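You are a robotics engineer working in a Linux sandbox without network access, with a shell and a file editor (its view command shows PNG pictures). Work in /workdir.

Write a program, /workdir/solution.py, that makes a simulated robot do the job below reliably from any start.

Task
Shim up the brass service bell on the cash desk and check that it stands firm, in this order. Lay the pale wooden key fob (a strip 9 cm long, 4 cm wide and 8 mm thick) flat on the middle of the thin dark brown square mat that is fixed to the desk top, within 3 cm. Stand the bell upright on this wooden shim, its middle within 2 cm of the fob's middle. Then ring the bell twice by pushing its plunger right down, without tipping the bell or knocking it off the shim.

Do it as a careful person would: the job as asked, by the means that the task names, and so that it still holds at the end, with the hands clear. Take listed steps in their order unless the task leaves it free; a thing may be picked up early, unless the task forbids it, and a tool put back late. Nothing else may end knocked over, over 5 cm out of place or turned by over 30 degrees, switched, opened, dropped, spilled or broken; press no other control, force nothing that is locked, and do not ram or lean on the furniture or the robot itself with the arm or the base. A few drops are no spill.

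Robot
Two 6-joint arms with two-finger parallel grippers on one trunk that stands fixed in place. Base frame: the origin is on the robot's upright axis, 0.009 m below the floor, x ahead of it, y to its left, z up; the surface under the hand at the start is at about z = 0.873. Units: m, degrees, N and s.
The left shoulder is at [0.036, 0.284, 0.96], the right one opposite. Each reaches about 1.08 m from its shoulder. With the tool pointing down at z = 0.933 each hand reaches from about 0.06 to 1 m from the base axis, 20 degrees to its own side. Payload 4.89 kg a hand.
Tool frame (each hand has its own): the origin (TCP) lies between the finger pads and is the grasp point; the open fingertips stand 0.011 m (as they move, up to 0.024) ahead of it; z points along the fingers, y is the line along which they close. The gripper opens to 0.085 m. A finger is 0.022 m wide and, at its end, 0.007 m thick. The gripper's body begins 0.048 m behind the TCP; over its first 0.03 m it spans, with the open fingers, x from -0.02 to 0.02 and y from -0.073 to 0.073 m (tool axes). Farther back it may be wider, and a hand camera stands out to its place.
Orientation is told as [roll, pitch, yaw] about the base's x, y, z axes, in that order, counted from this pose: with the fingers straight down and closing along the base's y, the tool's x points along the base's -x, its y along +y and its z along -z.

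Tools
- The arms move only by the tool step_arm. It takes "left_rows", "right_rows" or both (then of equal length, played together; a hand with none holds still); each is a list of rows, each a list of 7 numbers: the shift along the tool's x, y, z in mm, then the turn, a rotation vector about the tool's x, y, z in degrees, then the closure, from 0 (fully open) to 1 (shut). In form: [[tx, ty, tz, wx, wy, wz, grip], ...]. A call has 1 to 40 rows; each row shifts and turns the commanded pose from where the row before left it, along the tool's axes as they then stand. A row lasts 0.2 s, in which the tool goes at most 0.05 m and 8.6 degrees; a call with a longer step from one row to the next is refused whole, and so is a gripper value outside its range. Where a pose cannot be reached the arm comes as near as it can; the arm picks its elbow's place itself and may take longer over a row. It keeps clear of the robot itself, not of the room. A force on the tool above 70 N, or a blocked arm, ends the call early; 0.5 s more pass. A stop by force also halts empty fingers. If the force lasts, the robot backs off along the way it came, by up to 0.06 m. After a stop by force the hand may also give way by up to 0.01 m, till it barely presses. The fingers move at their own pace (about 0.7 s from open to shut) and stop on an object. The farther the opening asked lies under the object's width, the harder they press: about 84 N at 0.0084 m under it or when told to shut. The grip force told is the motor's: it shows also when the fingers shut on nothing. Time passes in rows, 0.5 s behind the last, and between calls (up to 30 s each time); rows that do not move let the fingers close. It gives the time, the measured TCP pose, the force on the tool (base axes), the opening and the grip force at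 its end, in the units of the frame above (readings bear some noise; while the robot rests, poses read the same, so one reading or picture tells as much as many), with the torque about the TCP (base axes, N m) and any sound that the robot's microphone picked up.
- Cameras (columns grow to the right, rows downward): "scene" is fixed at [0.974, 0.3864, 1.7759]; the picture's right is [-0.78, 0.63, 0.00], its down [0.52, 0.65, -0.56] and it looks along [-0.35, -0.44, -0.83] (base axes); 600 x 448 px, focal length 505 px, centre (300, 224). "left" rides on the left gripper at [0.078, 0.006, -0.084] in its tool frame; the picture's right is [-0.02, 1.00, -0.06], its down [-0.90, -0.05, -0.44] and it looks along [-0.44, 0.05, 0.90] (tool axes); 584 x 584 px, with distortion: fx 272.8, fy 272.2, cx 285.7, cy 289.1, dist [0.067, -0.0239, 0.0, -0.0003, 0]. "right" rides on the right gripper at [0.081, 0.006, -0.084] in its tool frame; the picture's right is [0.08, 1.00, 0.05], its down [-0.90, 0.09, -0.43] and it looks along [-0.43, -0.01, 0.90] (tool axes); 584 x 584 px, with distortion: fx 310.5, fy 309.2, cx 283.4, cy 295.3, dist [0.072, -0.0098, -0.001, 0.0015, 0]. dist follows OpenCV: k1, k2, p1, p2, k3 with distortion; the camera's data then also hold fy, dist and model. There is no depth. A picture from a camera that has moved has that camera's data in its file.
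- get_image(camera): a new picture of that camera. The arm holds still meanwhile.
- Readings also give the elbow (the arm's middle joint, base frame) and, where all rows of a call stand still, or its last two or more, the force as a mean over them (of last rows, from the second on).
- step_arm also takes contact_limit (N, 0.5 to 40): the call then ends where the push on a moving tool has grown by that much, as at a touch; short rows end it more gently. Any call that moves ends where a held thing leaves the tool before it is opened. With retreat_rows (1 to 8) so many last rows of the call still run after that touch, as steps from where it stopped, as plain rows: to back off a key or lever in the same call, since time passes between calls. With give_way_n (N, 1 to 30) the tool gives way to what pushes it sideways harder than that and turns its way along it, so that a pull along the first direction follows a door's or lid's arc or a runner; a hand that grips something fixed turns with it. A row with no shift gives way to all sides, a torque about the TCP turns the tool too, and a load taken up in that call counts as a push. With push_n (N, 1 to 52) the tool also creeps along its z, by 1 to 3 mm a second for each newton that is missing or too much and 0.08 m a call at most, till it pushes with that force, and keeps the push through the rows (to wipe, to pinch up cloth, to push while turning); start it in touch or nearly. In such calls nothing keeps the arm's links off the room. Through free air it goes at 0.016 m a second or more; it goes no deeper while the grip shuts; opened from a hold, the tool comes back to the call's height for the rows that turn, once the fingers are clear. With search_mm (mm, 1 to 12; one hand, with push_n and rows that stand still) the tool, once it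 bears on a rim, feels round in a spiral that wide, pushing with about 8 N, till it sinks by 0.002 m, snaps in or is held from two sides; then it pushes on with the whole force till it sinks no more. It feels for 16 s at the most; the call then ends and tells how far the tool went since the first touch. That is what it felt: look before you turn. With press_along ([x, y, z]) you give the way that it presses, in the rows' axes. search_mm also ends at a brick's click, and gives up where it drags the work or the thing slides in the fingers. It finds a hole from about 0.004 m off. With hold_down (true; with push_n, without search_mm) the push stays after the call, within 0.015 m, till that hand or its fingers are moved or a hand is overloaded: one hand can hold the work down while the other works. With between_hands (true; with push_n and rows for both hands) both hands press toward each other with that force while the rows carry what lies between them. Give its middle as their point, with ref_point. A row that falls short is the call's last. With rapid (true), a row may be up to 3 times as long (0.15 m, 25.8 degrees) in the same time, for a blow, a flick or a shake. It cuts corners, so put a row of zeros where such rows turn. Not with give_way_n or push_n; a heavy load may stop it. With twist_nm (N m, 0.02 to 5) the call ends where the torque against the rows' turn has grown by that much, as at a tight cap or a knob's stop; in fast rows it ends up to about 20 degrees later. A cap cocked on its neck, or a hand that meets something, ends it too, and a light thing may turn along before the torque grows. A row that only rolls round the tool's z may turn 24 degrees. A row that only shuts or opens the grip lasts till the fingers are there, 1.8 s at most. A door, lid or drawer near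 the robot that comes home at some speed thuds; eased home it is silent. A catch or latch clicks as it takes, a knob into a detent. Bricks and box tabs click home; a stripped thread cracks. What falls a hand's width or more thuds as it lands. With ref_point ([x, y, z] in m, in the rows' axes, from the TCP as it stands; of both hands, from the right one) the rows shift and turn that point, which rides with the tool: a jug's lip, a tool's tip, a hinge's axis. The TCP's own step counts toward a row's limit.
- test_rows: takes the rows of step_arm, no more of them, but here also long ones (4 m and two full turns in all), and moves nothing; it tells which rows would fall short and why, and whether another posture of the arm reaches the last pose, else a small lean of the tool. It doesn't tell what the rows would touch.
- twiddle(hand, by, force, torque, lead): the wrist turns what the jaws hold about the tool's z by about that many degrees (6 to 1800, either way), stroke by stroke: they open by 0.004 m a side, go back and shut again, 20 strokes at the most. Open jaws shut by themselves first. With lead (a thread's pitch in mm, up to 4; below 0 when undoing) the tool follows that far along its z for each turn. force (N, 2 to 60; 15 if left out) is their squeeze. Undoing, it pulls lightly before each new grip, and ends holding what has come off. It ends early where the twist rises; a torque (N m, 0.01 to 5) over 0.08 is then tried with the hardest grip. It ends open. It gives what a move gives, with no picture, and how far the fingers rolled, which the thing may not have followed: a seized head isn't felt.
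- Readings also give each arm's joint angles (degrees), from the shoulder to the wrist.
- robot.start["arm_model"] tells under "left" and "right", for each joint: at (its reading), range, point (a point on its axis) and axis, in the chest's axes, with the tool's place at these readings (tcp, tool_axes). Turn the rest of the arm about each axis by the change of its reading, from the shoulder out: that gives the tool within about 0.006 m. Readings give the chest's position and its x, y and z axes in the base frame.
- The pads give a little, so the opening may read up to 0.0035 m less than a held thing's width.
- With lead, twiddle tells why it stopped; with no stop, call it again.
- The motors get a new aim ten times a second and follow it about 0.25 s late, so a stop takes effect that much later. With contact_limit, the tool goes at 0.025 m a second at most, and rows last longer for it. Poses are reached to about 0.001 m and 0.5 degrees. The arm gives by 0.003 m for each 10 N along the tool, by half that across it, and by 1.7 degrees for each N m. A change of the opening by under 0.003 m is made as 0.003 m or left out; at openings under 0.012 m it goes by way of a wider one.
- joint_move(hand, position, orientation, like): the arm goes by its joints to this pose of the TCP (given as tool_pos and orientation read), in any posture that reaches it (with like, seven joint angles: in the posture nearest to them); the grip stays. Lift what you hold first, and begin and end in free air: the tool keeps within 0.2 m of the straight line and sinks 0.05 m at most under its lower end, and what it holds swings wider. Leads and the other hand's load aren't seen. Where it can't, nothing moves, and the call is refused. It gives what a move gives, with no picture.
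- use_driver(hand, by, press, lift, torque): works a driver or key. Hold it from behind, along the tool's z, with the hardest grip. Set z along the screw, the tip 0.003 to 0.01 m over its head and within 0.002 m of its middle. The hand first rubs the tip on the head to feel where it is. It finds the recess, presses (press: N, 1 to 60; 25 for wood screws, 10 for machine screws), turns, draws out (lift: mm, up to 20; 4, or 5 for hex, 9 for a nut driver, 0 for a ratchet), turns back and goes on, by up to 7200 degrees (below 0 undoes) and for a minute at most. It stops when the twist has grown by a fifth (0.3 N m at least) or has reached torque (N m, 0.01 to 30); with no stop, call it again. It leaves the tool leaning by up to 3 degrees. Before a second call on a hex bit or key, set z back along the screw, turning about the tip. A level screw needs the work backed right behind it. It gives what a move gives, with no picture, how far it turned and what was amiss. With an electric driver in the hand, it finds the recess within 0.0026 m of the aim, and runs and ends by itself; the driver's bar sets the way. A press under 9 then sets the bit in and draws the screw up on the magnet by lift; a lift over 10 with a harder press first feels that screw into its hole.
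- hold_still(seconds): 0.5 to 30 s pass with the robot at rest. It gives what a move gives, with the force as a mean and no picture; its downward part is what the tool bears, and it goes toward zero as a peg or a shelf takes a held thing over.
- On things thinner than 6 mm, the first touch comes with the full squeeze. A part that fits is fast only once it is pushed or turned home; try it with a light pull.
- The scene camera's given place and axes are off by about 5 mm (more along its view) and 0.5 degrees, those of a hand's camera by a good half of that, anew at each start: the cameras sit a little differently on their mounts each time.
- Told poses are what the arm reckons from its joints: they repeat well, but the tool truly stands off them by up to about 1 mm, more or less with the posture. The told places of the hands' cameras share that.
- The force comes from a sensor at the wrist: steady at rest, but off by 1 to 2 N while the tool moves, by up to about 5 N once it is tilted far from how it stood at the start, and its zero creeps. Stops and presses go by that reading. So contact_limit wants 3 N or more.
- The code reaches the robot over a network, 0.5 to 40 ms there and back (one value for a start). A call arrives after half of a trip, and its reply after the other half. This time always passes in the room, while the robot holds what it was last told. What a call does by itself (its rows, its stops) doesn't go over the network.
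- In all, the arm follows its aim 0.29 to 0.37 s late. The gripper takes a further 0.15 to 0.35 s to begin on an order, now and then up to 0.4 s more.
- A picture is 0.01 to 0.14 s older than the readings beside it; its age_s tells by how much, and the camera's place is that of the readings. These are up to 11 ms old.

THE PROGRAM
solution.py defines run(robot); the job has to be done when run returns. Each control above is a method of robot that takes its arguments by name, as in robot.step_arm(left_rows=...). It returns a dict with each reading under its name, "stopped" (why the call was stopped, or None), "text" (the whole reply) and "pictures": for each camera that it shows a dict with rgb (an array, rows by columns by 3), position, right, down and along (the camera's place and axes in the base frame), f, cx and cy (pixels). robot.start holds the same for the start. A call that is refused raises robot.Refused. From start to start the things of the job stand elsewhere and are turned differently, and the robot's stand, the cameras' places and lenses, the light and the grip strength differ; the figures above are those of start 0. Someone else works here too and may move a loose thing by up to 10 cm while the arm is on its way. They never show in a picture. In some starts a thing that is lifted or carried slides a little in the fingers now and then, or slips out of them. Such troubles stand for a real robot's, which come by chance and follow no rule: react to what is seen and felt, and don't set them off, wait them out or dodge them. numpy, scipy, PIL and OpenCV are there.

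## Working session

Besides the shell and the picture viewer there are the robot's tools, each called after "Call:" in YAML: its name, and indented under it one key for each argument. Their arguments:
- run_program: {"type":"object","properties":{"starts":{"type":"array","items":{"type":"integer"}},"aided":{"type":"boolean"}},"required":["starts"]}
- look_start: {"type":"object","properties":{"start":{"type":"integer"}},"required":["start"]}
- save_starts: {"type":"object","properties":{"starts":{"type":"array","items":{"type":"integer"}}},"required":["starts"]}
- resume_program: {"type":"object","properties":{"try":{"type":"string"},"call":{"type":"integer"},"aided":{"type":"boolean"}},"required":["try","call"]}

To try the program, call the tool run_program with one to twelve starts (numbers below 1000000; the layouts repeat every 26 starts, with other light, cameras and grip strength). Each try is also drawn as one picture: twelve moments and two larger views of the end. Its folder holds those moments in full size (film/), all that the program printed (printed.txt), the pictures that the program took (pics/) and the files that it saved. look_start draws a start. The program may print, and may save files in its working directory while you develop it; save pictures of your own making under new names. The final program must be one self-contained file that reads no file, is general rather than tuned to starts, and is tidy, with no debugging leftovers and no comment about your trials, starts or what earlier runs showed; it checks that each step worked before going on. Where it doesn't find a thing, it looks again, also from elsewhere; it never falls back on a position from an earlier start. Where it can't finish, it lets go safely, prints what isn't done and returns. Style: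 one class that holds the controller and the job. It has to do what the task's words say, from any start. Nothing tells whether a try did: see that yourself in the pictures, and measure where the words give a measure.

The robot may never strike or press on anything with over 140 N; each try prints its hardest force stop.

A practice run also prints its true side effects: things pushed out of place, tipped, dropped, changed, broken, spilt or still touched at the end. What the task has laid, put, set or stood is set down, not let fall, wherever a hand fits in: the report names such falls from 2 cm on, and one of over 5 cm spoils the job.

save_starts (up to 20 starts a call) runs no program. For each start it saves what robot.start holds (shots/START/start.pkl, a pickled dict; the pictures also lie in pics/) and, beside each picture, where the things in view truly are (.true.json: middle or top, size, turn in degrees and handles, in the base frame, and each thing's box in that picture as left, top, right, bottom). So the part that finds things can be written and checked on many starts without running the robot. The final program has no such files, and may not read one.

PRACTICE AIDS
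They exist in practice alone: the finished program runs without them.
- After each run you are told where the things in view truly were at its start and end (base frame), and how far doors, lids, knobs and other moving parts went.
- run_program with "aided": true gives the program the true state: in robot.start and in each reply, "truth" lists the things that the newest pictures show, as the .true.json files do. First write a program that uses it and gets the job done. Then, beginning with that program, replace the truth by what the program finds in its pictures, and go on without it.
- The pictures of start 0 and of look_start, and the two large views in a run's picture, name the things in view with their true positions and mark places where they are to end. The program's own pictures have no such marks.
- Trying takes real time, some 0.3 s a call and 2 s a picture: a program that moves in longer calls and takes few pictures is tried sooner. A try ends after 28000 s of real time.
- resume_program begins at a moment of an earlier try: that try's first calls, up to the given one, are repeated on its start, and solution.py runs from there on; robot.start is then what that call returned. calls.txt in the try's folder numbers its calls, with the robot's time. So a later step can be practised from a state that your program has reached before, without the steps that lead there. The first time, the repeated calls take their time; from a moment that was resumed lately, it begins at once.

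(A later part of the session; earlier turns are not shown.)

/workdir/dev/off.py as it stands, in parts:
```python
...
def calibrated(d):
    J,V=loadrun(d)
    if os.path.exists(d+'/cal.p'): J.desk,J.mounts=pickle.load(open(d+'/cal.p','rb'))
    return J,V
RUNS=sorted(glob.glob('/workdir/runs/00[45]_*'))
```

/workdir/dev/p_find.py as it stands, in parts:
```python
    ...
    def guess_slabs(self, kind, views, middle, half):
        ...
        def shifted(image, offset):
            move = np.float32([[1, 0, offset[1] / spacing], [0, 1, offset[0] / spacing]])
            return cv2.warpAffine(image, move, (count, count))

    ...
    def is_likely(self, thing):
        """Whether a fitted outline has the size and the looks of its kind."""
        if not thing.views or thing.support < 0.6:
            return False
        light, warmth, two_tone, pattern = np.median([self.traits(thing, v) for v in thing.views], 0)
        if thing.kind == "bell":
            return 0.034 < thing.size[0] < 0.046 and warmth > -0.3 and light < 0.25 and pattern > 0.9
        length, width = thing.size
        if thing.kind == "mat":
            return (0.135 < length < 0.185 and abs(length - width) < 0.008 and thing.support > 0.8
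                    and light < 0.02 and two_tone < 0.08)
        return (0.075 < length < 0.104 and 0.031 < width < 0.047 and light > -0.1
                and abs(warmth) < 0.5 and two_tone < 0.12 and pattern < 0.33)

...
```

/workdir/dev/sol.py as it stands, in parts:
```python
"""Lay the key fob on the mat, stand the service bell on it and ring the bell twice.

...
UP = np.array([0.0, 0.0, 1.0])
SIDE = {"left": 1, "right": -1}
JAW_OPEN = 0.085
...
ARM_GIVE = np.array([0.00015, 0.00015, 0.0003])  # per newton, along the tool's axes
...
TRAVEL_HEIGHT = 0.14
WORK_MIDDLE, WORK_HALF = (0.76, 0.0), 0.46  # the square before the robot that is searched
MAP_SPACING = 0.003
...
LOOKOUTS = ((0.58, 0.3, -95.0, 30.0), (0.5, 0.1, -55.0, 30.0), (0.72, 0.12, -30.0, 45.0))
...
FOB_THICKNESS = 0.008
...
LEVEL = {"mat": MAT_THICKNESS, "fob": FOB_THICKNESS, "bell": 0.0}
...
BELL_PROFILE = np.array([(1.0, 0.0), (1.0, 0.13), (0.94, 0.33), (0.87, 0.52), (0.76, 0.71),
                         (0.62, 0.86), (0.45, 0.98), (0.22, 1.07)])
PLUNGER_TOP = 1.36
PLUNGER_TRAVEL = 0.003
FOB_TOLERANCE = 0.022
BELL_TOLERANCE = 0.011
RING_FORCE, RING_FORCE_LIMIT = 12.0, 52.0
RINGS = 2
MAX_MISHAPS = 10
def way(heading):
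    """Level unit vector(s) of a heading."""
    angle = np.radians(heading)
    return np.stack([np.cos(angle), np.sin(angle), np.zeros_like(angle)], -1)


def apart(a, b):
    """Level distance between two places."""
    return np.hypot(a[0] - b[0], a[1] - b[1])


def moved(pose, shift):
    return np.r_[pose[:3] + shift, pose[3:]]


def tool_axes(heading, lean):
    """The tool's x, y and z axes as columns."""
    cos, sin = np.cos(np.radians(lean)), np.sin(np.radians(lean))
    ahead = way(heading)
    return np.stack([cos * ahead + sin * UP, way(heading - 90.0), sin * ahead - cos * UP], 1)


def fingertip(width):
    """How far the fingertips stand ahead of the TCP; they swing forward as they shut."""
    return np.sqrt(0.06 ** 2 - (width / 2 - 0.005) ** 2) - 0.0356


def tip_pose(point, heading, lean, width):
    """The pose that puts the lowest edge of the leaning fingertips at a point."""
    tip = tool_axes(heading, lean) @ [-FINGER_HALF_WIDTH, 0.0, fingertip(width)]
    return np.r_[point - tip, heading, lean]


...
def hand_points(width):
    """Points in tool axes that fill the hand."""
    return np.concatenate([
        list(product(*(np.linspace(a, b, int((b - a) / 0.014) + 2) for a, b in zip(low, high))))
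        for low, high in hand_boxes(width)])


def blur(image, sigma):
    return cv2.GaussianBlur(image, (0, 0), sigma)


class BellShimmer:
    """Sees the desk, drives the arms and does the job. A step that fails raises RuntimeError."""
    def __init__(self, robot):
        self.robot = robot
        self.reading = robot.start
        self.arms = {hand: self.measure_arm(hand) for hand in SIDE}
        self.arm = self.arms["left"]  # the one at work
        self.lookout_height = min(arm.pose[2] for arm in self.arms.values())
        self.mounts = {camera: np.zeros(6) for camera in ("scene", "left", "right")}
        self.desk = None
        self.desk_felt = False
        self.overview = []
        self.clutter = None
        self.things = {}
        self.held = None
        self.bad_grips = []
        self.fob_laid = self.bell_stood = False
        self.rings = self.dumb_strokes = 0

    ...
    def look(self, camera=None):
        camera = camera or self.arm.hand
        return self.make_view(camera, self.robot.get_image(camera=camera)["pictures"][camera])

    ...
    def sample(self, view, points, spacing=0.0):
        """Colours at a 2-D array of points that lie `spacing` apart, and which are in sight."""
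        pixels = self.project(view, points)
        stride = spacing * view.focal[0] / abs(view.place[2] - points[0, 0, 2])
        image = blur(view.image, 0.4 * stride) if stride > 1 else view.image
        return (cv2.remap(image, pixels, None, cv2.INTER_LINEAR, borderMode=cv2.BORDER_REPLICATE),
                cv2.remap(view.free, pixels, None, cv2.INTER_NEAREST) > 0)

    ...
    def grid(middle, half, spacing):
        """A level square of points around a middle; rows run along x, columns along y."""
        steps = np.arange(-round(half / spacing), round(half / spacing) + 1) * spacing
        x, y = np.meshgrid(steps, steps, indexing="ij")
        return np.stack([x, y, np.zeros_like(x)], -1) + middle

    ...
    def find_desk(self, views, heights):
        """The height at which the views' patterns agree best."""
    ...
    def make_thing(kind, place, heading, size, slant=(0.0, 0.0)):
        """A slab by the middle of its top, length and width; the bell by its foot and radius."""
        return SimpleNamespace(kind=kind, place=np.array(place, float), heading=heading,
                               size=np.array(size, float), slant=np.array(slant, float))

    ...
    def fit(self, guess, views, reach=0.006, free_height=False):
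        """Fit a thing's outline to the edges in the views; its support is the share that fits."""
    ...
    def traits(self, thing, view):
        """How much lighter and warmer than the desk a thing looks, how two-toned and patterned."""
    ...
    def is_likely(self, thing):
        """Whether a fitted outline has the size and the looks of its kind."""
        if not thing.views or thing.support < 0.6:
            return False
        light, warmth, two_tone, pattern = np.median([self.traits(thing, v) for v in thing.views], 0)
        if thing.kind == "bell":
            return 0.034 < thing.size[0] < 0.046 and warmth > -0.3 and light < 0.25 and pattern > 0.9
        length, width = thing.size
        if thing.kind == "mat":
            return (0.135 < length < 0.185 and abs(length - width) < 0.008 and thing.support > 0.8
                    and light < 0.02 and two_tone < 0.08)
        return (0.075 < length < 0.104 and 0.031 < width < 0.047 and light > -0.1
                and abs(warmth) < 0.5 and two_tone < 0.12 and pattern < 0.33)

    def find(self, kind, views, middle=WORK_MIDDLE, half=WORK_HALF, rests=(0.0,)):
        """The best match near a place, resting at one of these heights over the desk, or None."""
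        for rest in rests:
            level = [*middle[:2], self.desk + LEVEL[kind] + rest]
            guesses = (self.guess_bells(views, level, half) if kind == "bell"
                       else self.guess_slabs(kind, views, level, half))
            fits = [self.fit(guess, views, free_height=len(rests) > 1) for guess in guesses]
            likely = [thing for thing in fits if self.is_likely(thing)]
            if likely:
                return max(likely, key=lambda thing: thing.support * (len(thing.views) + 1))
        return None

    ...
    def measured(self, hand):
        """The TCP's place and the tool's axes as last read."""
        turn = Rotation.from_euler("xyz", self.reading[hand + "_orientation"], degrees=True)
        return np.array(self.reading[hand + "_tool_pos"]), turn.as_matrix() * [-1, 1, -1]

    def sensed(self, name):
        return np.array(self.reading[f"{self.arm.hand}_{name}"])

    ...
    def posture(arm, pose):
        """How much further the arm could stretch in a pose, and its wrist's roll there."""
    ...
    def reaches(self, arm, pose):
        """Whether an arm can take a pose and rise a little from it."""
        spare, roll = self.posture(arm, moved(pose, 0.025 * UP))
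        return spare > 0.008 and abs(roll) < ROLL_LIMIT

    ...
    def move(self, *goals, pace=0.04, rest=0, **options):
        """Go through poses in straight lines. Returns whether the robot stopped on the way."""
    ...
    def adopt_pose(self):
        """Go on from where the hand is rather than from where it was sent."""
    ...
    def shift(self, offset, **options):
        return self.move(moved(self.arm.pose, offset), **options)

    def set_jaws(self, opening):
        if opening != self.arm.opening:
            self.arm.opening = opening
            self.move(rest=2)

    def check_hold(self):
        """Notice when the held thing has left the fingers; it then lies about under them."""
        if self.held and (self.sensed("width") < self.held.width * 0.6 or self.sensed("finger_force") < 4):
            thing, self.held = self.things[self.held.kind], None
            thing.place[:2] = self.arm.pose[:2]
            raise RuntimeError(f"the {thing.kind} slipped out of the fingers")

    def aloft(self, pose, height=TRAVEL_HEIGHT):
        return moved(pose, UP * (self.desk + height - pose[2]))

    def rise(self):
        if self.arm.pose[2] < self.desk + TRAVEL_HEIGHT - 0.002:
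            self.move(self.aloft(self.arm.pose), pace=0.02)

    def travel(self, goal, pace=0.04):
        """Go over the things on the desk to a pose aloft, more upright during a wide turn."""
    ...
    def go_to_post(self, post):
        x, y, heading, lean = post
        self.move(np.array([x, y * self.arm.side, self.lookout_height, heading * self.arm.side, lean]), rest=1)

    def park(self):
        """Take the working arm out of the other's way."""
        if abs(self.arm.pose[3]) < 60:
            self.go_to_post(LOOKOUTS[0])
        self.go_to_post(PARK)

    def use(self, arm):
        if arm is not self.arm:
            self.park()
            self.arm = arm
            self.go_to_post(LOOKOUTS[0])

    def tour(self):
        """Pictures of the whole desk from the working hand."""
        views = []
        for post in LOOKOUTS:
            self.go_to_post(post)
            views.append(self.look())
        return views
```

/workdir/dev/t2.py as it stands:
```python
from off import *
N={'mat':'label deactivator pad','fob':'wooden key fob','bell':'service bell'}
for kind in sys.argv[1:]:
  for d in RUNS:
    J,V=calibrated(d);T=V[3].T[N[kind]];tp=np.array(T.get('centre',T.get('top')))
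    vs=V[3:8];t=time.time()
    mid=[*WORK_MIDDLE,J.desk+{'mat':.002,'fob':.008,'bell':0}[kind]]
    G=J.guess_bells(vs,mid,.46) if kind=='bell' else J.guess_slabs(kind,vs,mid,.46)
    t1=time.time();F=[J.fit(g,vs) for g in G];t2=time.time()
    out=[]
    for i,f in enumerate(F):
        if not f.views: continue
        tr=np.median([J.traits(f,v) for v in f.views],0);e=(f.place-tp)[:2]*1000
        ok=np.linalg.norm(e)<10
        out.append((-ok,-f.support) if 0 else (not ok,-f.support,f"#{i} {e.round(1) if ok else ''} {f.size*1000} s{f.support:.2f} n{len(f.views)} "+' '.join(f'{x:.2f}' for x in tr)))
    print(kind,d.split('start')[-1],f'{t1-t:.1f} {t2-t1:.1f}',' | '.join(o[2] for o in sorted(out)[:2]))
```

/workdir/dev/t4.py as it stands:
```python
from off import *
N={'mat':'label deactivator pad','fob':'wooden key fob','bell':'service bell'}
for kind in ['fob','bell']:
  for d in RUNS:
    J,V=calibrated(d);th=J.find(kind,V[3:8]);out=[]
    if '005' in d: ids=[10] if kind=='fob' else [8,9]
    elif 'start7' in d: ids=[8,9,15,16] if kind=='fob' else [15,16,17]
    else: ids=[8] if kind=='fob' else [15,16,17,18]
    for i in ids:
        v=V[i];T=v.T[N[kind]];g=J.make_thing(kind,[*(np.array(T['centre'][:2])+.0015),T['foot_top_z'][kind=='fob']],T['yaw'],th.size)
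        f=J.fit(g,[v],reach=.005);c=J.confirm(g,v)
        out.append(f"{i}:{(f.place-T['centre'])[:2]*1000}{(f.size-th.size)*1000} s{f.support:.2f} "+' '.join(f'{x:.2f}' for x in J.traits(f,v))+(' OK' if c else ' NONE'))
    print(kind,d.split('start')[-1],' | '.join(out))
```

```bash
cd /workdir/dev; python3 - <<'E'
s=open('p_find.py').read()
s=s.replace("[[1, 0, offset[1] / spacing], [0, 1, offset[0] / spacing]]","[[1, 0, -offset[1] / spacing], [0, 1, -offset[0] / spacing]]")
s=s.replace("warmth > -0.3 and light < 0.25 and pattern > 0.9","warmth > -0.3 and light < 0.4 and pattern > 0.15").replace("two_tone < 0.12 and pattern < 0.33","two_tone < 0.15 and pattern < 0.1").replace("light > -0.1\n","light > -0.02\n")
open('p_find.py','w').write(s)
E
python3 t2.py fob | cut -d' ' -f1,2,5-;python3 t2.py mat | cut -d' ' -f2,5 | tr '\n' ' '; echo; python3 t4.py
```

```text
fob 13 #0 [-0.2  0.5] [95.  41.7] s1.00 n3 0.30 0.11 0.01 0.03 | #9  [90.6 37.4] s0.92 n2 0.10 0.29 0.10 0.17
fob 7 #0 [-1.2  1.1] [83.1 37.1] s0.99 n4 0.47 0.03 0.01 0.05 | #14  [80.5 41.4] s0.87 n3 0.03 -0.64 0.03 0.08
fob 1 #0 [0.4 0.6] [90.7 39.5] s1.00 n3 0.41 0.06 0.01 0.04 | #7  [85.6 35.6] s0.92 n3 0.24 0.23 0.02 0.10
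fob 10 #0 [0.2 0.4] [91.2 39.5] s1.00 n3 0.33 0.11 0.01 0.03 | #1  [86.4 40.8] s1.00 n3 0.30 0.16 0.04 0.15
fob 12 #0 [-1.6  0. ] [85.7 37.9] s1.00 n3 0.53 -0.10 0.01 0.04 | #6  [82.1 33.6] s0.99 n2 0.31 0.16 0.02 0.12
fob 14 #0 [0.2 0.3] [85.4 37.3] s1.00 n3 0.20 -0.04 0.01 0.03 | #4  [86.7 40.8] s0.76 n2 0.09 -0.08 0.01 0.04
fob 15 #0 [-2.1  0.9] [85.8 37.6] s1.00 n3 0.48 -0.07 0.02 0.04 | #6  [81.4 39.1] s0.89 n2 0.31 0.10 0.02 0.17
fob 3 #0 [-0.5  0.6] [82.6 36.3] s1.00 n3 0.55 -0.12 0.01 0.04 | #9  [81.3 36.9] s0.90 n1 0.03 -0.06 0.45 0.54
fob 5 #0 [-1.5 -0. ] [84.8 37.1] s0.99 n5 0.48 0.09 0.01 0.03 | #11  [98.8 44. ] s0.87 n3 0.35 -0.65 0.11 0.30
fob 6 #0 [-0.4  0.4] [83.8 36.5] s1.00 n3 0.43 0.10 0.01 0.02 | #3  [79.3 38.2] s1.00 n2 0.33 0.29 0.02 0.09
fob 8 #0 [-2.2  0.5] [83.4 36.5] s0.98 n5 0.41 0.06 0.01 0.03 | #6  [78.7 37.2] s0.88 n3 0.20 0.32 0.04 0.14
13 #0 7 #0 1 #0 10 #0 12 #1 14 #0 15 #0 3 #1 5 #1 6 #1 8 #0 
fob 13 8:[-0.3  0.4][ 0.3 -0.2] s1.00 0.42 0.18 0.02 0.03 OK
fob 7 8:[-0.9  0.4][ 0.8 -0.2] s1.00 0.44 0.19 0.00 0.06 OK | 9:[-0.2  0.7][1.4 0.4] s0.96 0.31 0.29 0.07 0.09 OK | 15:[-1.4  0.4][1.7 0.4] s1.00 0.59 0.01 0.01 0.06 OK | 16:[-1.6  0.4][2.1 0. ] s0.92 0.62 -0.00 0.01 0.08 OK
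fob 1 10:[0.4 0.3][0.7 0.5] s1.00 0.34 0.04 0.01 0.04 OK
fob 10 10:[-0.2  0.3][0.8 1. ] s1.00 0.42 0.03 0.00 0.03 OK
fob 12 10:[-1.3 -0.1][0.8 0.4] s0.96 0.50 -0.07 0.01 0.04 OK
fob 14 10:[ 0.5 -0.1][0.3 0.6] s0.98 0.37 -0.06 0.02 0.04 OK
fob 15 10:[-1.   0.4][1.4 0.7] s0.98 0.32 -0.09 0.02 0.06 OK
fob 3 10:[-0.2  0.4][0.2 0. ] s1.00 0.51 0.01 0.01 0.05 OK
fob 5 10:[-0.8 -0.1][0.3 0.6] s0.96 0.43 0.18 0.01 0.03 OK
fob 6 10:[-0.7  0.1][0.6 0.6] s1.00 0.44 0.03 0.01 0.02 OK
fob 8 10:[-1.2  0.2][0.9 0.4] s1.00 0.39 0.22 0.02 0.02 OK
bell 13 15:[1.5 1.5][0.] s0.00 -0.84 0.51 0.43 0.00 OK | 16:[-0.  -0.5][0.6] s0.98 -0.18 0.12 1.31 0.77 OK | 17:[0.8 0.6][0.2] s0.77 -0.12 0.08 1.18 0.68 OK | 18:[0.7 0.5][0.7] s0.89 -0.16 0.03 1.43 0.71 OK
bell 7 15:[1.5 1.5][0.] s0.00 -0.15 0.08 0.19 0.10 NONE | 16:[-1.2  0.2][0.6] s0.96 -0.03 0.02 1.10 0.62 OK | 17:[-2.9 -0.2][1.] s0.96 -0.41 0.14 0.38 0.27 OK
bell 1 8:[-1.7  0.6][0.8] s1.00 -0.78 0.48 0.17 0.47 OK | 9:[ 0.5 -1.4][0.4] s1.00 -0.22 0.13 1.27 0.65 OK
bell 10 8:[-0.8  3.3][-0.7] s0.96 -0.59 0.52 0.23 0.49 OK | 9:[-0.7 -0.3][0.5] s1.00 -0.07 0.12 1.22 0.65 OK
bell 12 8:[-0.1 -1.6][-0.7] s0.79 -0.13 0.19 0.42 0.40 OK | 9:[-1.3  0.9][0.5] s0.92 -0.13 0.14 0.82 0.55 OK
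bell 14 8:[1.3 1.4][-0.2] s0.80 -0.19 0.19 0.64 0.31 OK | 9:[0.6 0.8][0.1] s0.98 -0.18 0.10 0.63 0.56 OK
bell 15 8:[2.6 0.8][1.] s0.59 -0.35 0.16 0.27 0.43 OK | 9:[-2.4  1.4][0.9] s0.98 -0.43 0.15 0.62 0.40 OK
bell 3 8:[-0.4 -0.7][-0.2] s0.76 -0.28 0.12 0.25 0.46 OK | 9:[-0.6  1.7][0.7] s1.00 -0.25 0.08 0.80 0.48 OK
bell 5 8:[-0.8 -1.2][0.8] s0.88 -0.29 0.27 0.12 0.45 OK | 9:[-0.3  0.5][0.4] s0.92 -0.22 0.25 0.62 0.53 OK
bell 6 8:[ 1.4 -2.1][-0.6] s0.90 -0.25 0.18 0.11 0.40 OK | 9:[0.7 0. ][0.3] s0.94 -0.33 0.15 0.93 0.46 OK
bell 8 8:[-1.5 -0.8][-0.2] s0.72 -0.28 0.17 0.33 0.38 OK | 9:[-2.2  0.9][0.5] s0.98 -0.27 0.16 1.11 0.56 OK
```

```bash
cd /workdir/dev; python3 - <<'E'
s=open('p_find.py').read()
s=s.replace("pattern < 0.1)","pattern < 0.13)")
s=s.replace("""        light, warmth, two_tone, pattern = np.median([self.traits(thing, v) for v in thing.views], 0)
""","""        light, warmth, two_tone, pattern = np.median([self.traits(thing, v) for v in thing.views], 0)
        flaw = {"mat": two_tone, "fob": pattern, "bell": 0.0}[thing.kind]
        thing.merit = thing.support ** 2 * (len(thing.views) + 1) / (flaw + 0.05)
""")
s=s.replace("""if self.is_likely(thing)]
""","""if self.is_likely(thing) and not self.is_another(thing)]
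""").replace("key=lambda thing: thing.support * (len(thing.views) + 1)","key=lambda thing: thing.merit")
s=s.replace("""    def find(self""",'''    def is_another(self, thing):
        """Whether a match is a look-alike: of another size, or lying there since the survey."""
        first = self.first_seen.get(thing.kind)
        if first is None or apart(first.place, thing.place) < 0.02:
            return False
        if abs(thing.size / first.size - 1).max() > 0.12:
            return True
        before = self.fit(thing, self.overview, reach=0.003)
        return before.support > 0.8 and apart(before.place, thing.place) < 0.004

    def find(self''')
open('p_find.py','w').write(s)
s=open('p_head.py').read()
s=s.replace("        self.things = {}\n","        self.first_seen, self.things = {}, {}\n")
open('p_head.py','w').write(s)
E
cat > p_map.py <<'E'

    # ------------------------------------------------------------------ obstacles

    def map_clutter(self, views):
        """Heights of whatever stands on the desk: where the views agree above its level."""
        heights = np.arange(-0.008, 0.105, 0.004)
        points = self.grid([*WORK_MIDDLE, self.desk], WORK_HALF, MAP_SPACING)
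        agreement = []
        for height in heights:
            total = energy = count = 0
            for view in views:
                colours, seen = self.sample(view, points + UP * height, MAP_SPACING)
                seen = ndimage.binary_erosion(seen, iterations=2)
                pattern = np.tanh((colours - blur(colours, 2.0)) / 0.15) * seen[..., None]
                total, energy, count = total + pattern, energy + (pattern ** 2).sum(2), count + seen
            shared = blur((total ** 2).sum(2) - energy, 1.5) * (count > 2)
            agreement.append(shared / blur((count - 1) * (energy + 0.02 * count) + 0.3, 1.5))
        agreement = np.array(agreement)
        height, sure = heights[agreement.argmax(0)], agreement.max(0)
        height *= (height > 0.01) & (height < heights[-1]) & (sure > np.maximum(agreement[2] + 0.1, 0.27))
        height = ndimage.median_filter(height, 3)
        labels, count = ndimage.label(height > 0)
        height *= ndimage.sum(sure - 0.27, labels, np.arange(count + 1))[labels] > 6
        for thing in self.things.values():
            offset = points - thing.place
            if thing.kind == "bell":
                height[np.hypot(offset[..., 0], offset[..., 1]) < thing.size[0] + 0.005] = 0
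            else:
                local = offset @ way(thing.heading + np.array([0.0, 90.0])).T
                height[(abs(local) < thing.size / 2 + 0.005).all(2)] = 0
        return height

    def obstacles(self, with_bell):
        """The clutter's heights, tight and with a margin, and the bell's too if it is in the way."""
        height = self.clutter
        if with_bell:
            bell = self.things["bell"]
            points = self.grid([*WORK_MIDDLE, bell.place[2]], WORK_HALF, MAP_SPACING)
            out = np.linalg.norm(points - bell.place, axis=2)
            height = np.maximum(height, PLUNGER_TOP * np.sqrt(np.maximum(bell.size[0] ** 2 - out ** 2, 0)))
        return height, ndimage.maximum_filter(height + 0.012 * (height > 0), 9)

    def intrusion(self, points, obstacles):
        """A cost for how deep points lie in the obstacles or in the margin around them."""
        cells = np.round((points[:, :2] - WORK_MIDDLE) / MAP_SPACING).astype(int) + len(self.clutter) // 2
        cells = tuple(np.clip(cells, 0, len(self.clutter) - 1).T)
        over = np.maximum(points[:, 2] - self.desk, 0.002)
        tight, roomy = (np.clip((height[cells] - over) / 0.01, 0, 1).sum() for height in obstacles)
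        return 6 * np.sqrt(tight) + 0.7 * np.sqrt(roomy)

    def crowding(self, arm, poses, hand, obstacles):
        """The worst intrusion of the hand's points in any of the poses; endless if out of reach."""
        if not all(self.reaches(arm, pose) for pose in poses):
            return np.inf
        return max(self.intrusion(pose[:3] + hand @ tool_axes(*pose[3:]).T, obstacles) for pose in poses)
E
cat > p_job.py <<'E'

    # ------------------------------------------------------------------ planning

    def stances(self, arm, point, width, obstacles):
        """(cost, heading, lean) for each way to bring the fingertips to a point from the robot's side.

        The hand always leans somewhat, which keeps wrist and camera off what stands beyond.
        """
        out = point - arm.shoulder
        bearing, hand = np.degrees(np.arctan2(out[1], out[0])), hand_points(JAW_OPEN)
        found = []
        for turn, lean in product((4, 12, 20, 28, 332, 340), range(24, 61, 3)):
            heading = bearing - arm.side * turn
            cost = self.crowding(arm, [tip_pose(point, heading, lean, width)], hand, obstacles)
            if cost < np.inf:
                found.append((cost + ((lean - 24) / 10) ** 2 + min(abs(turn - 12) / 16, 4), heading, lean))
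        return sorted(found)

    def fob_grips(self, arm, obstacles):
        """(cost, pose, opening) for each way to take the fob by its long sides."""
        fob, found = self.things["fob"], []
        headings = fob.heading + np.arange(-540, 541, 180)
        for play in (0.022, 0.012):
            opening = fob.size[1] + play
            hand = hand_points(opening)
            for heading, lean, along in product(headings, range(0, 49, 6), (0, -0.014, 0.014)):
                point = fob.place - FOB_THICKNESS * UP + along * way(heading)
                pose = tip_pose(point, heading, lean, opening)
                cost = self.crowding(arm, [pose], hand, obstacles)
                if cost < np.inf:
                    cost += 1.5 * (play < 0.02) + 2.0 * (along != 0) + self.misgiving(pose)
                    found.append((cost, pose, opening))
        return found

    def misgiving(self, pose):
        """A cost for repeating a grip that has failed."""
        return sum(8 * np.exp(-(((pose - bad) / [0.02, 0.02, 0.05, 25, 15]) ** 2).sum())
                   for bad in self.bad_grips)

    def plan_fob(self):
        """Take the fob to the mat or, if no one hand can, to where the other hand can go on."""
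        fob, mat = self.things["fob"], self.things["mat"]
        obstacles, plans = self.obstacles(with_bell=True), []
        stops = [(0.0, mat.place)]
        for share in (0.2, 0.4, 0.6):
            point = np.r_[fob.place[0] + share * (mat.place[0] - fob.place[0]), 0.5 * mat.place[1], self.desk]
            stops.append((60 + self.intrusion(self.grid(point, 0.05, 0.01).reshape(-1, 3), obstacles), point))
        for arm in self.arms.values():
            grips = self.fob_grips(arm, obstacles)
            for detour, point in stops:
                stances = self.stances(arm, point, fob.size[1], obstacles)[:4]
                for (cost, heading, lean), (grip_cost, grip, opening) in product(stances, grips):
                    cost += grip_cost + detour + ((lean - grip[4]) / 18) ** 2 + abs(heading - grip[3]) / 90
                    plans.append(SimpleNamespace(cost=cost, arm=arm, grip=grip, opening=opening,
                                                 point=point, heading=heading, lean=lean))
        return self.cheapest(plans, "fob")

    def plan_bell(self):
        """Take the bell low on its side and carry it low, at one lean so that it stays upright."""
        bell, fob = self.things["bell"], self.things["fob"]
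        radius = self.first_seen["bell"].size[0]
        width = min(1.98 * radius, JAW_OPEN - 0.004)
        up_side = radius * np.interp(-width / 2 / radius, -BELL_PROFILE[1:, 0], BELL_PROFILE[1:, 1]) - 0.002
        pinch, goal = bell.place + up_side * UP, fob.place + up_side * UP
        obstacles, hand, plans = self.obstacles(with_bell=False), hand_points(JAW_OPEN), []
        foot = radius * way(np.arange(0.0, 360, 20)) - up_side * UP
        for arm in self.arms.values():
            for cost, heading, lean in self.stances(arm, goal, width, obstacles)[:8]:
                for turn in range(-180, 181, 12):
                    grip = tip_pose(pinch, heading + turn, lean, width)
                    fixed = cost + abs(turn) / 45 + 2 * (arm is not self.arm) + self.misgiving(grip)
                    fixed += self.crowding(arm, [grip], hand, obstacles)
                    for lift in (0.012, 0.03, 0.06, 0.09):
                        if fixed + 150 * lift >= min([plan.cost for plan in plans], default=np.inf):
                            break
                        track = np.linspace(pinch, goal - 0.1 * way(heading), 7)
                        track[:, 2] = max(pinch[2], goal[2]) + lift
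                        poses = [tip_pose(point, heading + turn * share, lean, width)
                                 for point, share in zip(track, np.linspace(1, 0, 7))]
                        carrying = (self.crowding(arm, poses, hand, obstacles) + 150 * lift
                                    + self.intrusion((track[:, None] + foot).reshape(-1, 3), obstacles))
                        plans.append(SimpleNamespace(
                            cost=fixed + carrying, arm=arm, grip=grip, opening=JAW_OPEN, poses=poses))
        return self.cheapest(plans, "bell")

    @staticmethod
    def cheapest(plans, kind):
        plans = [plan for plan in plans if plan.cost < np.inf]
        if not plans:
            raise RuntimeError(f"no hand can take the {kind} to its place")
        return min(plans, key=lambda plan: plan.cost)

    # ------------------------------------------------------------------ the job

    def survey(self):
        """Look the desk over with every camera; find its height, the things and the clutter."""
        views = [self.look(hand) for hand in SIDE]
        for self.arm in self.arms.values():
            self.park()
        views += [self.look("scene")] + self.tour()
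        self.use(self.arms["left"])
        views += self.tour()
        self.desk = self.find_desk(views, self.lookout_height - np.arange(0.15, 0.5, 0.006))
        self.calibrate(views)
        found = {kind: self.find(kind, views) for kind in LEVEL}
        missing = [kind for kind in found if found[kind] is None]
        if missing:
            self.lookout_height = self.desk + 0.2 + (self.lookout_height - self.desk - 0.15) % 0.12
            raise RuntimeError("not found on the desk: " + ", ".join(missing))
        self.overview, self.first_seen = views, found
        self.things = {kind: self.make_thing(kind, thing.place, thing.heading, thing.size)
                       for kind, thing in found.items()}
        self.clutter = self.map_clutter(views)

    def feel_desk(self, height, close_views):
        """Take the desk's height from a touch, and correct the cameras and places by it."""
        self.desk, self.desk_felt = height, True
        self.calibrate(self.overview + close_views)
        for kind, thing in self.first_seen.items():
            thing.place[2] = self.things[kind].place[2] = height + LEVEL[kind]
            self.first_seen[kind] = self.fit(thing, self.overview)

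    def two_looks(self, place):
        """Pictures of a place from two points above it."""
        out = place - self.arm.shoulder
        heading = np.degrees(np.arctan2(out[1], out[0])) - self.arm.side * 25
        views = []
        self.rise()
        self.set_jaws(JAW_OPEN)
        for back in (0.12, 0.04):
            self.travel(self.aloft(np.r_[place - back * way(heading), heading, 33.0], TRAVEL_HEIGHT + 0.01))
            views.append(self.look())
        return views

    def locate(self, kind):
        """Find a thing afresh: first where it was last known, then over the whole desk."""
        place, rests = self.things[kind].place, (0.0, 0.012, 0.025, 0.04, 0.057)
        for arm in (None, self.arm, *self.arms.values()):
            if arm:
                self.use(arm)
                sighted = self.find(kind, self.tour() + [self.look("scene")], rests=rests)
                if sighted is None:
                    continue
                place = sighted.place
            thing = self.find(kind, self.two_looks(place), place, 0.14, rests)
            if thing:
                if abs(thing.place[2] - self.desk - LEVEL[kind]) < 0.004:
                    thing.place[2], thing.slant = self.floor(thing.place) + LEVEL[kind], np.zeros(2)
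                    thing = self.fit(thing, thing.views, reach=0.004)
                self.things[kind] = thing
                return thing
        raise RuntimeError(f"the {kind} is nowhere to be seen")

    def floor(self, place):
        """The height of the desk or the mat at a place."""
        mat = self.things["mat"]
        return mat.place[2] if apart(place, mat.place) < mat.size[0] / 2 else self.desk

    def stays(self, kind, view):
        """Note where a view shows a thing that the hand is making for, and return how far it is off."""
        known = self.things[kind]
        seen = self.confirm(known, view)
        if seen is None:
            raise RuntimeError(f"the {kind} is not where it was")
        self.things[kind] = seen
        if apart(seen.place, known.place) > 0.008 or abs((seen.heading - known.heading + 90) % 180 - 90) > 8:
            raise RuntimeError(f"the {kind} has moved")
        return seen.place - known.place

    def reach_for(self, kind, plan, hover):
        """Bring the open jaws to just over a thing, looking on the way. Returns pose and views."""
        self.use(plan.arm)
        self.travel(self.aloft(plan.grip))
        self.set_jaws(JAW_OPEN)
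        views = [self.look()]
        grip = moved(plan.grip, self.stays(kind, views[-1]))
        self.arm.opening = plan.opening
        if self.move(moved(grip, hover * UP), pace=0.01, rest=1, contact_limit=6):
            self.bad_grips.append(plan.grip)
            raise RuntimeError(f"the hand met something on its way to the {kind}")
        views.append(self.look())
        self.adopt_pose()
        return moved(grip, self.stays(kind, views[-1])), views

    def grasp(self, kind, plan, opening, widths):
        """Shut the jaws and check by their opening that they hold the thing squarely."""
        self.set_jaws(opening)
        width = float(self.sensed("width"))
        if not widths[0] < width < widths[1] or self.sensed("finger_force") < 4:
            self.bad_grips.append(plan.grip)
            self.set_jaws(plan.opening)
            raise RuntimeError(f"the jaws did not get the {kind}")
        self.held = SimpleNamespace(kind=kind, width=width)

    def release(self):
        """Open the jaws and draw them off what they have set down."""
        width, self.held = self.held.width, None
        self.set_jaws(min(width + 0.025, JAW_OPEN))
        self.shift(0.02 * UP - 0.015 * self.arm.axes[:, 2], pace=0.01)

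    def lay_fob(self):
        plan = self.plan_fob()
        grip, views = self.reach_for("fob", plan, 0.025)
        fob, width = self.things["fob"], self.first_seen["fob"].size[1]
        touched = self.move(moved(grip, -0.008 * UP), pace=0.002, contact_limit=4)
        self.move(rest=1)
        above = self.sensed("tool_pos")[2] - grip[2]
        if above > 0.0065:
            self.bad_grips.append(plan.grip)
            raise RuntimeError("the fingers did not get down beside the fob")
        if touched and not self.desk_felt and fob.place[2] < self.desk + FOB_THICKNESS + 0.001:
            self.feel_desk(self.desk + above, views)
        swing = (fingertip(width) - fingertip(plan.opening)) * np.cos(np.radians(grip[4]))
        self.shift((swing + 0.0012) * UP)
        self.grasp("fob", plan, width - 0.006, (width - 0.005, width + 0.005))

        pinch = self.arm.pose[:3] - tip_pose(np.zeros(3), *grip[3:], width)[:3]
        point = plan.point + way(plan.heading) * ((pinch - fob.place) @ way(grip[3]))
        goal = tip_pose(point, plan.heading, plan.lean, width)
        self.travel(self.aloft(moved(goal, -0.04 * way(plan.heading))), pace=0.03)
        self.move(moved(goal, 0.05 * UP), pace=0.02)
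        fob.place[:2] = plan.point[:2]
        # A fob that was taken at another lean touches with one end first and pivots flat.
        self.move(moved(goal, 0.001 * UP), pace=0.003, contact_limit=25)
        self.release()
        self.inspect_fob()
        if not self.fob_laid:
            raise RuntimeError("the fob does not lie on the middle of the mat yet")

    def inspect_fob(self):
        fob, mat = self.locate("fob"), self.things["mat"]
        flat = abs(fob.place[2] - mat.place[2] - FOB_THICKNESS) < 0.005
        self.fob_laid = flat and apart(fob.place, mat.place) < FOB_TOLERANCE

    def stand_bell(self):
        plan = self.plan_bell()
        grip, _ = self.reach_for("bell", plan, 0.04)
        self.move(grip, pace=0.004, rest=1, contact_limit=5)
        if self.sensed("tool_pos")[2] > grip[2] + 0.005:
            self.bad_grips.append(plan.grip)
            raise RuntimeError("the fingers did not get down beside the bell")
        self.stays("bell", self.look())
        bell, across = self.things["bell"], 2 * self.first_seen["bell"].size[0]
        self.grasp("bell", plan, 0.0, (0.85 * across, 1.02 * across))
        in_hand = bell.place - self.sensed("tool_pos")

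        self.shift(UP * (plan.poses[0][2] - self.arm.pose[2]), pace=0.008)
        self.move(*plan.poses[1:], pace=0.015, rest=1)
        view, bell.place = self.look(), self.sensed("tool_pos") + in_hand
        fob = self.confirm(self.things["fob"], view)
        if fob is None or apart(fob.place, self.things["mat"].place) > FOB_TOLERANCE:
            self.move(*plan.poses[::-1], pace=0.015)
            self.fob_laid = False
            raise RuntimeError("the fob is no longer seen on the middle of the mat")
        self.things["fob"] = fob

        self.shift((fob.place - bell.place) * [1, 1, 0], pace=0.015, rest=1)
        bell.place = self.sensed("tool_pos") + in_hand
        seen = self.confirm(bell, self.look()) or bell
        self.shift((fob.place - seen.place) * [1, 1, 0], pace=0.005)
        self.shift(UP * (fob.place[2] - bell.place[2] - 0.006), pace=0.0015, contact_limit=5)
        self.release()
        self.inspect_bell()
        if not self.bell_stood:
            raise RuntimeError("the bell does not stand on the middle of the fob yet")

    def inspect_bell(self):
        bell, fob = self.locate("bell"), self.things["fob"]
        on_top = abs(bell.place[2] - fob.place[2]) < 0.005
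        self.bell_stood = on_top and apart(bell.place, fob.place) < BELL_TOLERANCE
        if self.bell_stood:
            bell.place[2] = fob.place[2]
            self.things["bell"] = self.fit(bell, bell.views, reach=0.004)
        else:
            self.rings = 0

    def ring_bell(self):
        """Ring with the shut fingertips, and see afterwards that the bell has stayed on the shim."""
        bell = self.things["bell"]
        top = bell.place + PLUNGER_TOP * self.first_seen["bell"].size[0] * UP
        obstacles = self.obstacles(with_bell=False)
        plan = self.cheapest([SimpleNamespace(cost=cost + 5 * (arm is not self.arm), arm=arm,
                                              touch=tip_pose(top - 0.001 * way(heading), heading, lean, 0.0))
                              for arm in self.arms.values()
                              for cost, heading, lean in self.stances(arm, top, 0.0, obstacles)], "plunger")
        self.use(plan.arm)
        self.travel(self.aloft(plan.touch))
        self.move(moved(plan.touch, 0.03 * UP), pace=0.02, rest=1)
        touch = moved(plan.touch, self.stays("bell", self.look()))
        self.set_jaws(0.0)
        while self.rings < RINGS:
            self.move(moved(touch, 0.008 * UP), pace=0.008, rest=1)
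            self.adopt_pose()
            rang = self.push_plunger(touch)
            self.move(moved(touch, 0.015 * UP), pace=0.008)
            if not rang:
                raise RuntimeError("the bell did not ring")
            self.rings += 1
        self.inspect_bell()
        if not self.bell_stood:
            raise RuntimeError("the bell has left the shim")

    def push_plunger(self, touch):
        """One stroke, deepened until the bell has sounded and the plunger gives no further."""
        axes = tool_axes(*touch[3:])
        give = axes @ (ARM_GIVE * axes[2])  # aiming along this makes the push purely downward
        idle = self.sensed("force")[2]
        bottom = moved(touch, -PLUNGER_TRAVEL * UP)
        self.move(bottom, moved(bottom, -RING_FORCE * give), pace=0.003, rest=2)
        heard = "heard:" in self.reading["text"]
        for _ in range(12):
            height = self.sensed("tool_pos")[2]
            self.shift(-5 * give, rest=2)
            heard = heard or "heard:" in self.reading["text"]
            force, sank = self.sensed("force")[2] - idle, height - self.sensed("tool_pos")[2]
            if heard and force > RING_FORCE and sank < 0.0004:
                return True
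            if force > RING_FORCE_LIMIT or height < bottom[2] - 0.005:
                break
        return heard

    def recover(self):
        """Set down what is held, get the hand clear and see anew how things stand."""
        self.let_go()
        if self.fob_laid:
            self.inspect_bell()
        if self.things and not self.bell_stood:
            covered = self.fob_laid and apart(self.things["bell"].place, self.things["fob"].place) < 0.08
            if not covered:
                self.inspect_fob()

    def let_go(self):
        if self.held:
            self.things[self.held.kind].place[:2] = self.arm.pose[:2]
            self.move(self.aloft(self.arm.pose, 0.0), pace=0.004, contact_limit=5)
            self.release()
        if self.things:
            self.rise()

    def steps_left(self):
        steps = (("find the things", self.survey, self.things),
                 ("lay the fob on the mat", self.lay_fob, self.fob_laid),
                 ("stand the bell on the fob", self.stand_bell, self.bell_stood),
                 ("ring the bell twice", self.ring_bell, self.rings >= RINGS))
        return [(name, step) for name, step, done in steps if not done]

    def run(self):
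        mishaps, upset = 0, False
        while (upset or self.steps_left()) and mishaps < MAX_MISHAPS:
            try:
                (self.recover if upset else self.steps_left()[0][1])()
                upset = False
            except (RuntimeError, self.robot.Refused) as trouble:
                print(f"Trouble: {trouble}.")
                mishaps, upset = mishaps + 1, True
        try:
            self.let_go()
            self.go_to_post(LOOKOUTS[0])
        except (RuntimeError, self.robot.Refused) as trouble:
            print(f"Trouble in clearing the hand: {trouble}.")
        left = [name for name, _ in self.steps_left()] or ["check the result"] * upset
        print("Not done: " + "; ".join(left) + "." if left else "Done: the bell is shimmed and has rung twice.")


def run(robot):
    BellShimmer(robot).run()
E
cat > debug.py <<'E'


import pickle as _pk, time as _time
np.set_printoptions(precision=4, suppress=True, linewidth=200)
_LOG = open('log.txt', 'w')
def _log(*a):
    _LOG.write(' '.join(map(str, a)) + '\n'); _LOG.flush()
_print = print
def print(*a):
    _log('!!', *a); _print(*a)
_N = {'mat': 'label deactivator pad', 'fob': 'wooden key fob', 'bell': 'service bell'}
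class _Robot:
    def __init__(s, r):
        s.r = r; s.start = r.start; s.Refused = r.Refused; s.T = {}; s.n = 0; s.calls = 0; s.last = r.start; s.upd(r.start)
        _pk.dump(r.start, open('start.pkl', 'wb'))
    def upd(s, r):
        tr = r.get('truth')
        if isinstance(tr, dict): tr = tr.get('things')
        for t in tr or []: s.T[t['name']] = t
    def step_arm(s, **k):
        r = s.last = s.r.step_arm(**k); s.upd(r); s.calls += 1; h = 'left' if 'left_rows' in k else 'right'
        extra = [l[:150] for l in r['text'].split('\n') if not l.startswith(('left_', 'right_', 'chest', 'time_s', 'left joints', 'right joints'))]
        tr = [(n[0], s.T[m]['centre'], s.T[m]['tilt']) for n, m in _N.items() if n != 'mat' and m in s.T]
        _log(f"  c{s.calls} t{r['time_s']} {h[0]} n{len(k[h + '_rows'])}", r[h + '_tool_pos'], np.round(s.job.arm.pose[3:]), 'F', r[h + '_force'], 'w', r[h + '_width'], r[h + '_finger_force'], 'q', r[h + '_joint angles'][3::3], *tr, s.T.get('service bell plunger', {}).get('now', ''), *extra)
        return r
    def get_image(s, camera):
        r = s.r.get_image(camera=camera); s.upd(r); s.calls += 1
        _pk.dump(dict(pic=r['pictures'][camera], cam=camera, T=s.T, tag='', desk=s.job.desk, mounts=s.job.mounts, read={k: v for k, v in s.last.items() if k not in ('pictures', 'truth')}), open(f'v{s.n:02d}.pkl', 'wb'))
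        _log(f'  c{s.calls} pic v{s.n:02d}', camera); s.n += 1
        return r
class _Debug(BellShimmer):
    def _say(s, what, kind, t):
        if t is None: return _log(what, kind, 'NONE')
        T = s.robot.T.get(_N[kind]); e = ''
        if T: e = np.round((t.place - (T['top'] if kind == 'mat' else [*T['centre'][:2], T['foot_top_z'][kind == 'fob']])) * 1000, 1)
        _log(what, kind, t.place, round(float(t.heading)), np.round(t.size * 1000, 1), f's{t.support:.2f} n{len(t.views)}', np.round(np.median([s.traits(t, v) for v in t.views], 0), 2), 'err', e)
    def find(s, kind, *a, **k):
        t = super().find(kind, *a, **k); s._say('find', kind, t); return t
    def confirm(s, th, *a, **k):
        t = super().confirm(th, *a, **k); s._say('confirm', th.kind, t); return t
    def calibrate(s, v):
        super().calibrate(v); _log('cal', round(s.desk, 4), *[np.round(m * 1000, 1) for m in s.mounts.values()])
        _pk.dump((s.desk, s.mounts), open('cal.p', 'wb'))
    def map_clutter(s, v):
        c = super().map_clutter(v); np.save('clutter.npy', c.astype(np.float16)); return c
    def cheapest(s, plans, kind):
        p = BellShimmer.cheapest(plans, kind)
        _log('plan', kind, p.arm.hand, {k: np.round(v[-1] if k == 'poses' else v, 3).tolist() for k, v in vars(p).items() if k != 'arm'}); return p
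def run(robot):
    r = _Robot(robot); r.job = _Debug(r); r.job.run(); _log('cpu', _time.process_time())
E
cat > build.sh <<'E'
cd /workdir/dev; cat p_head.py p_cam.py p_find.py p_map.py p_move.py p_job.py > sol.py
if [ "$1" = final ]; then cp sol.py ../solution.py; else cat sol.py debug.py > ../solution.py; fi
python3 -m py_compile ../solution.py; rm -rf ../__pycache__
E
cat > t6.py <<'E'
from off import *
np.set_printoptions(precision=3)
for d in RUNS:
    J,V=calibrated(d);vs=V[1:8]
    J.first_seen={k:J.find(k,vs) for k in LEVEL};J.things={k:J.make_thing(k,t.place,t.heading,t.size) for k,t in J.first_seen.items()}
    J.clutter=J.map_clutter(vs);t=time.time();p=J.plan_fob();t1=time.time();J.arm=p.arm
    J.things['fob'].place=J.things['mat'].place+UP*.008;b=J.plan_bell()
    k=V[7].k['read'];h=V[7].camera;J.reading=k;J.arm=J.arms[h];J.adopt_pose();sp,roll=J.posture(J.arm,J.arm.pose);q=k[h+'_joint angles']
    print(d.split('start')[-1],f'{t1-t:.1f} {time.time()-t1:.1f}',p.arm.hand,f'{p.cost:.1f}',p.grip[3:].round(),round(p.opening,3),round(p.heading),p.lean,'| bell',b.arm.hand,f'{b.cost:.1f}',b.grip[3:].round(),b.poses[-1][3].round(),(b.poses[0][2]-b.grip[2]).round(3),'| chk',round(sp-.817*(1-np.cos(np.radians(q[3]/2))),4),round(roll-q[6],1))
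E
python3 t6.py; sh build.sh
```

```text
13 0.2 0.1 right 9.8 [371.  30.] 0.064 33 45 | bell right 20.2 [37. 45.] 25.0 0.1 | chk -0.0005 -0.1
7 0.2 0.1 left 5.3 [-125.   24.] 0.059 -33 42 | bell left 16.0 [-49.  42.] -25.0 0.04 | chk -0.0006 -0.1
1 0.2 0.2 right 9.7 [172.   6.] 0.052 32 24 | bell right 11.8 [128.  33.] 32.0 0.04 | chk -0.0007 -0.1
10 0.2 0.2 right 2.1 [168.  18.] 0.062 33 27 | bell right 11.2 [45. 30.] 33.0 0.022 | chk -0.0007 -0.1
12 0.2 0.1 left 2.4 [-122.   30.] 0.06 -35 24 | bell left 3.7 [-83.  27.] -35.0 0.022 | chk -0.0005 -0.0
14 0.2 0.1 left 2.1 [-118.   24.] 0.06 -32 24 | bell left 5.2 [-140.   24.] -32.0 0.022 | chk -0.0004 -0.1
15 0.2 0.1 right 5.0 [43. 48.] 0.059 47 42 | bell left 9.4 [-163.   27.] -19.0 0.022 | chk -0.0005 -0.1
3 0.2 0.1 left 23.4 [-138.    0.] 0.048 -36 24 | bell left 2.4 [-36.  27.] -36.0 0.022 | chk -0.0003 -0.0
5 0.2 0.2 left 2.7 [-116.   18.] 0.059 -23 24 | bell left 15.1 [-119.   24.] -23.0 0.022 | chk -0.0003 -0.1
6 0.2 0.2 right 3.0 [47. 42.] 0.059 46 36 | bell right 6.8 [46. 36.] 46.0 0.022 | chk -0.0004 0.1
8 0.2 0.1 left 2.9 [-136.   12.] 0.059 -30 24 | bell left 5.1 [-134.   24.] -38.0 0.022 | chk -0.0004 -0.0
```

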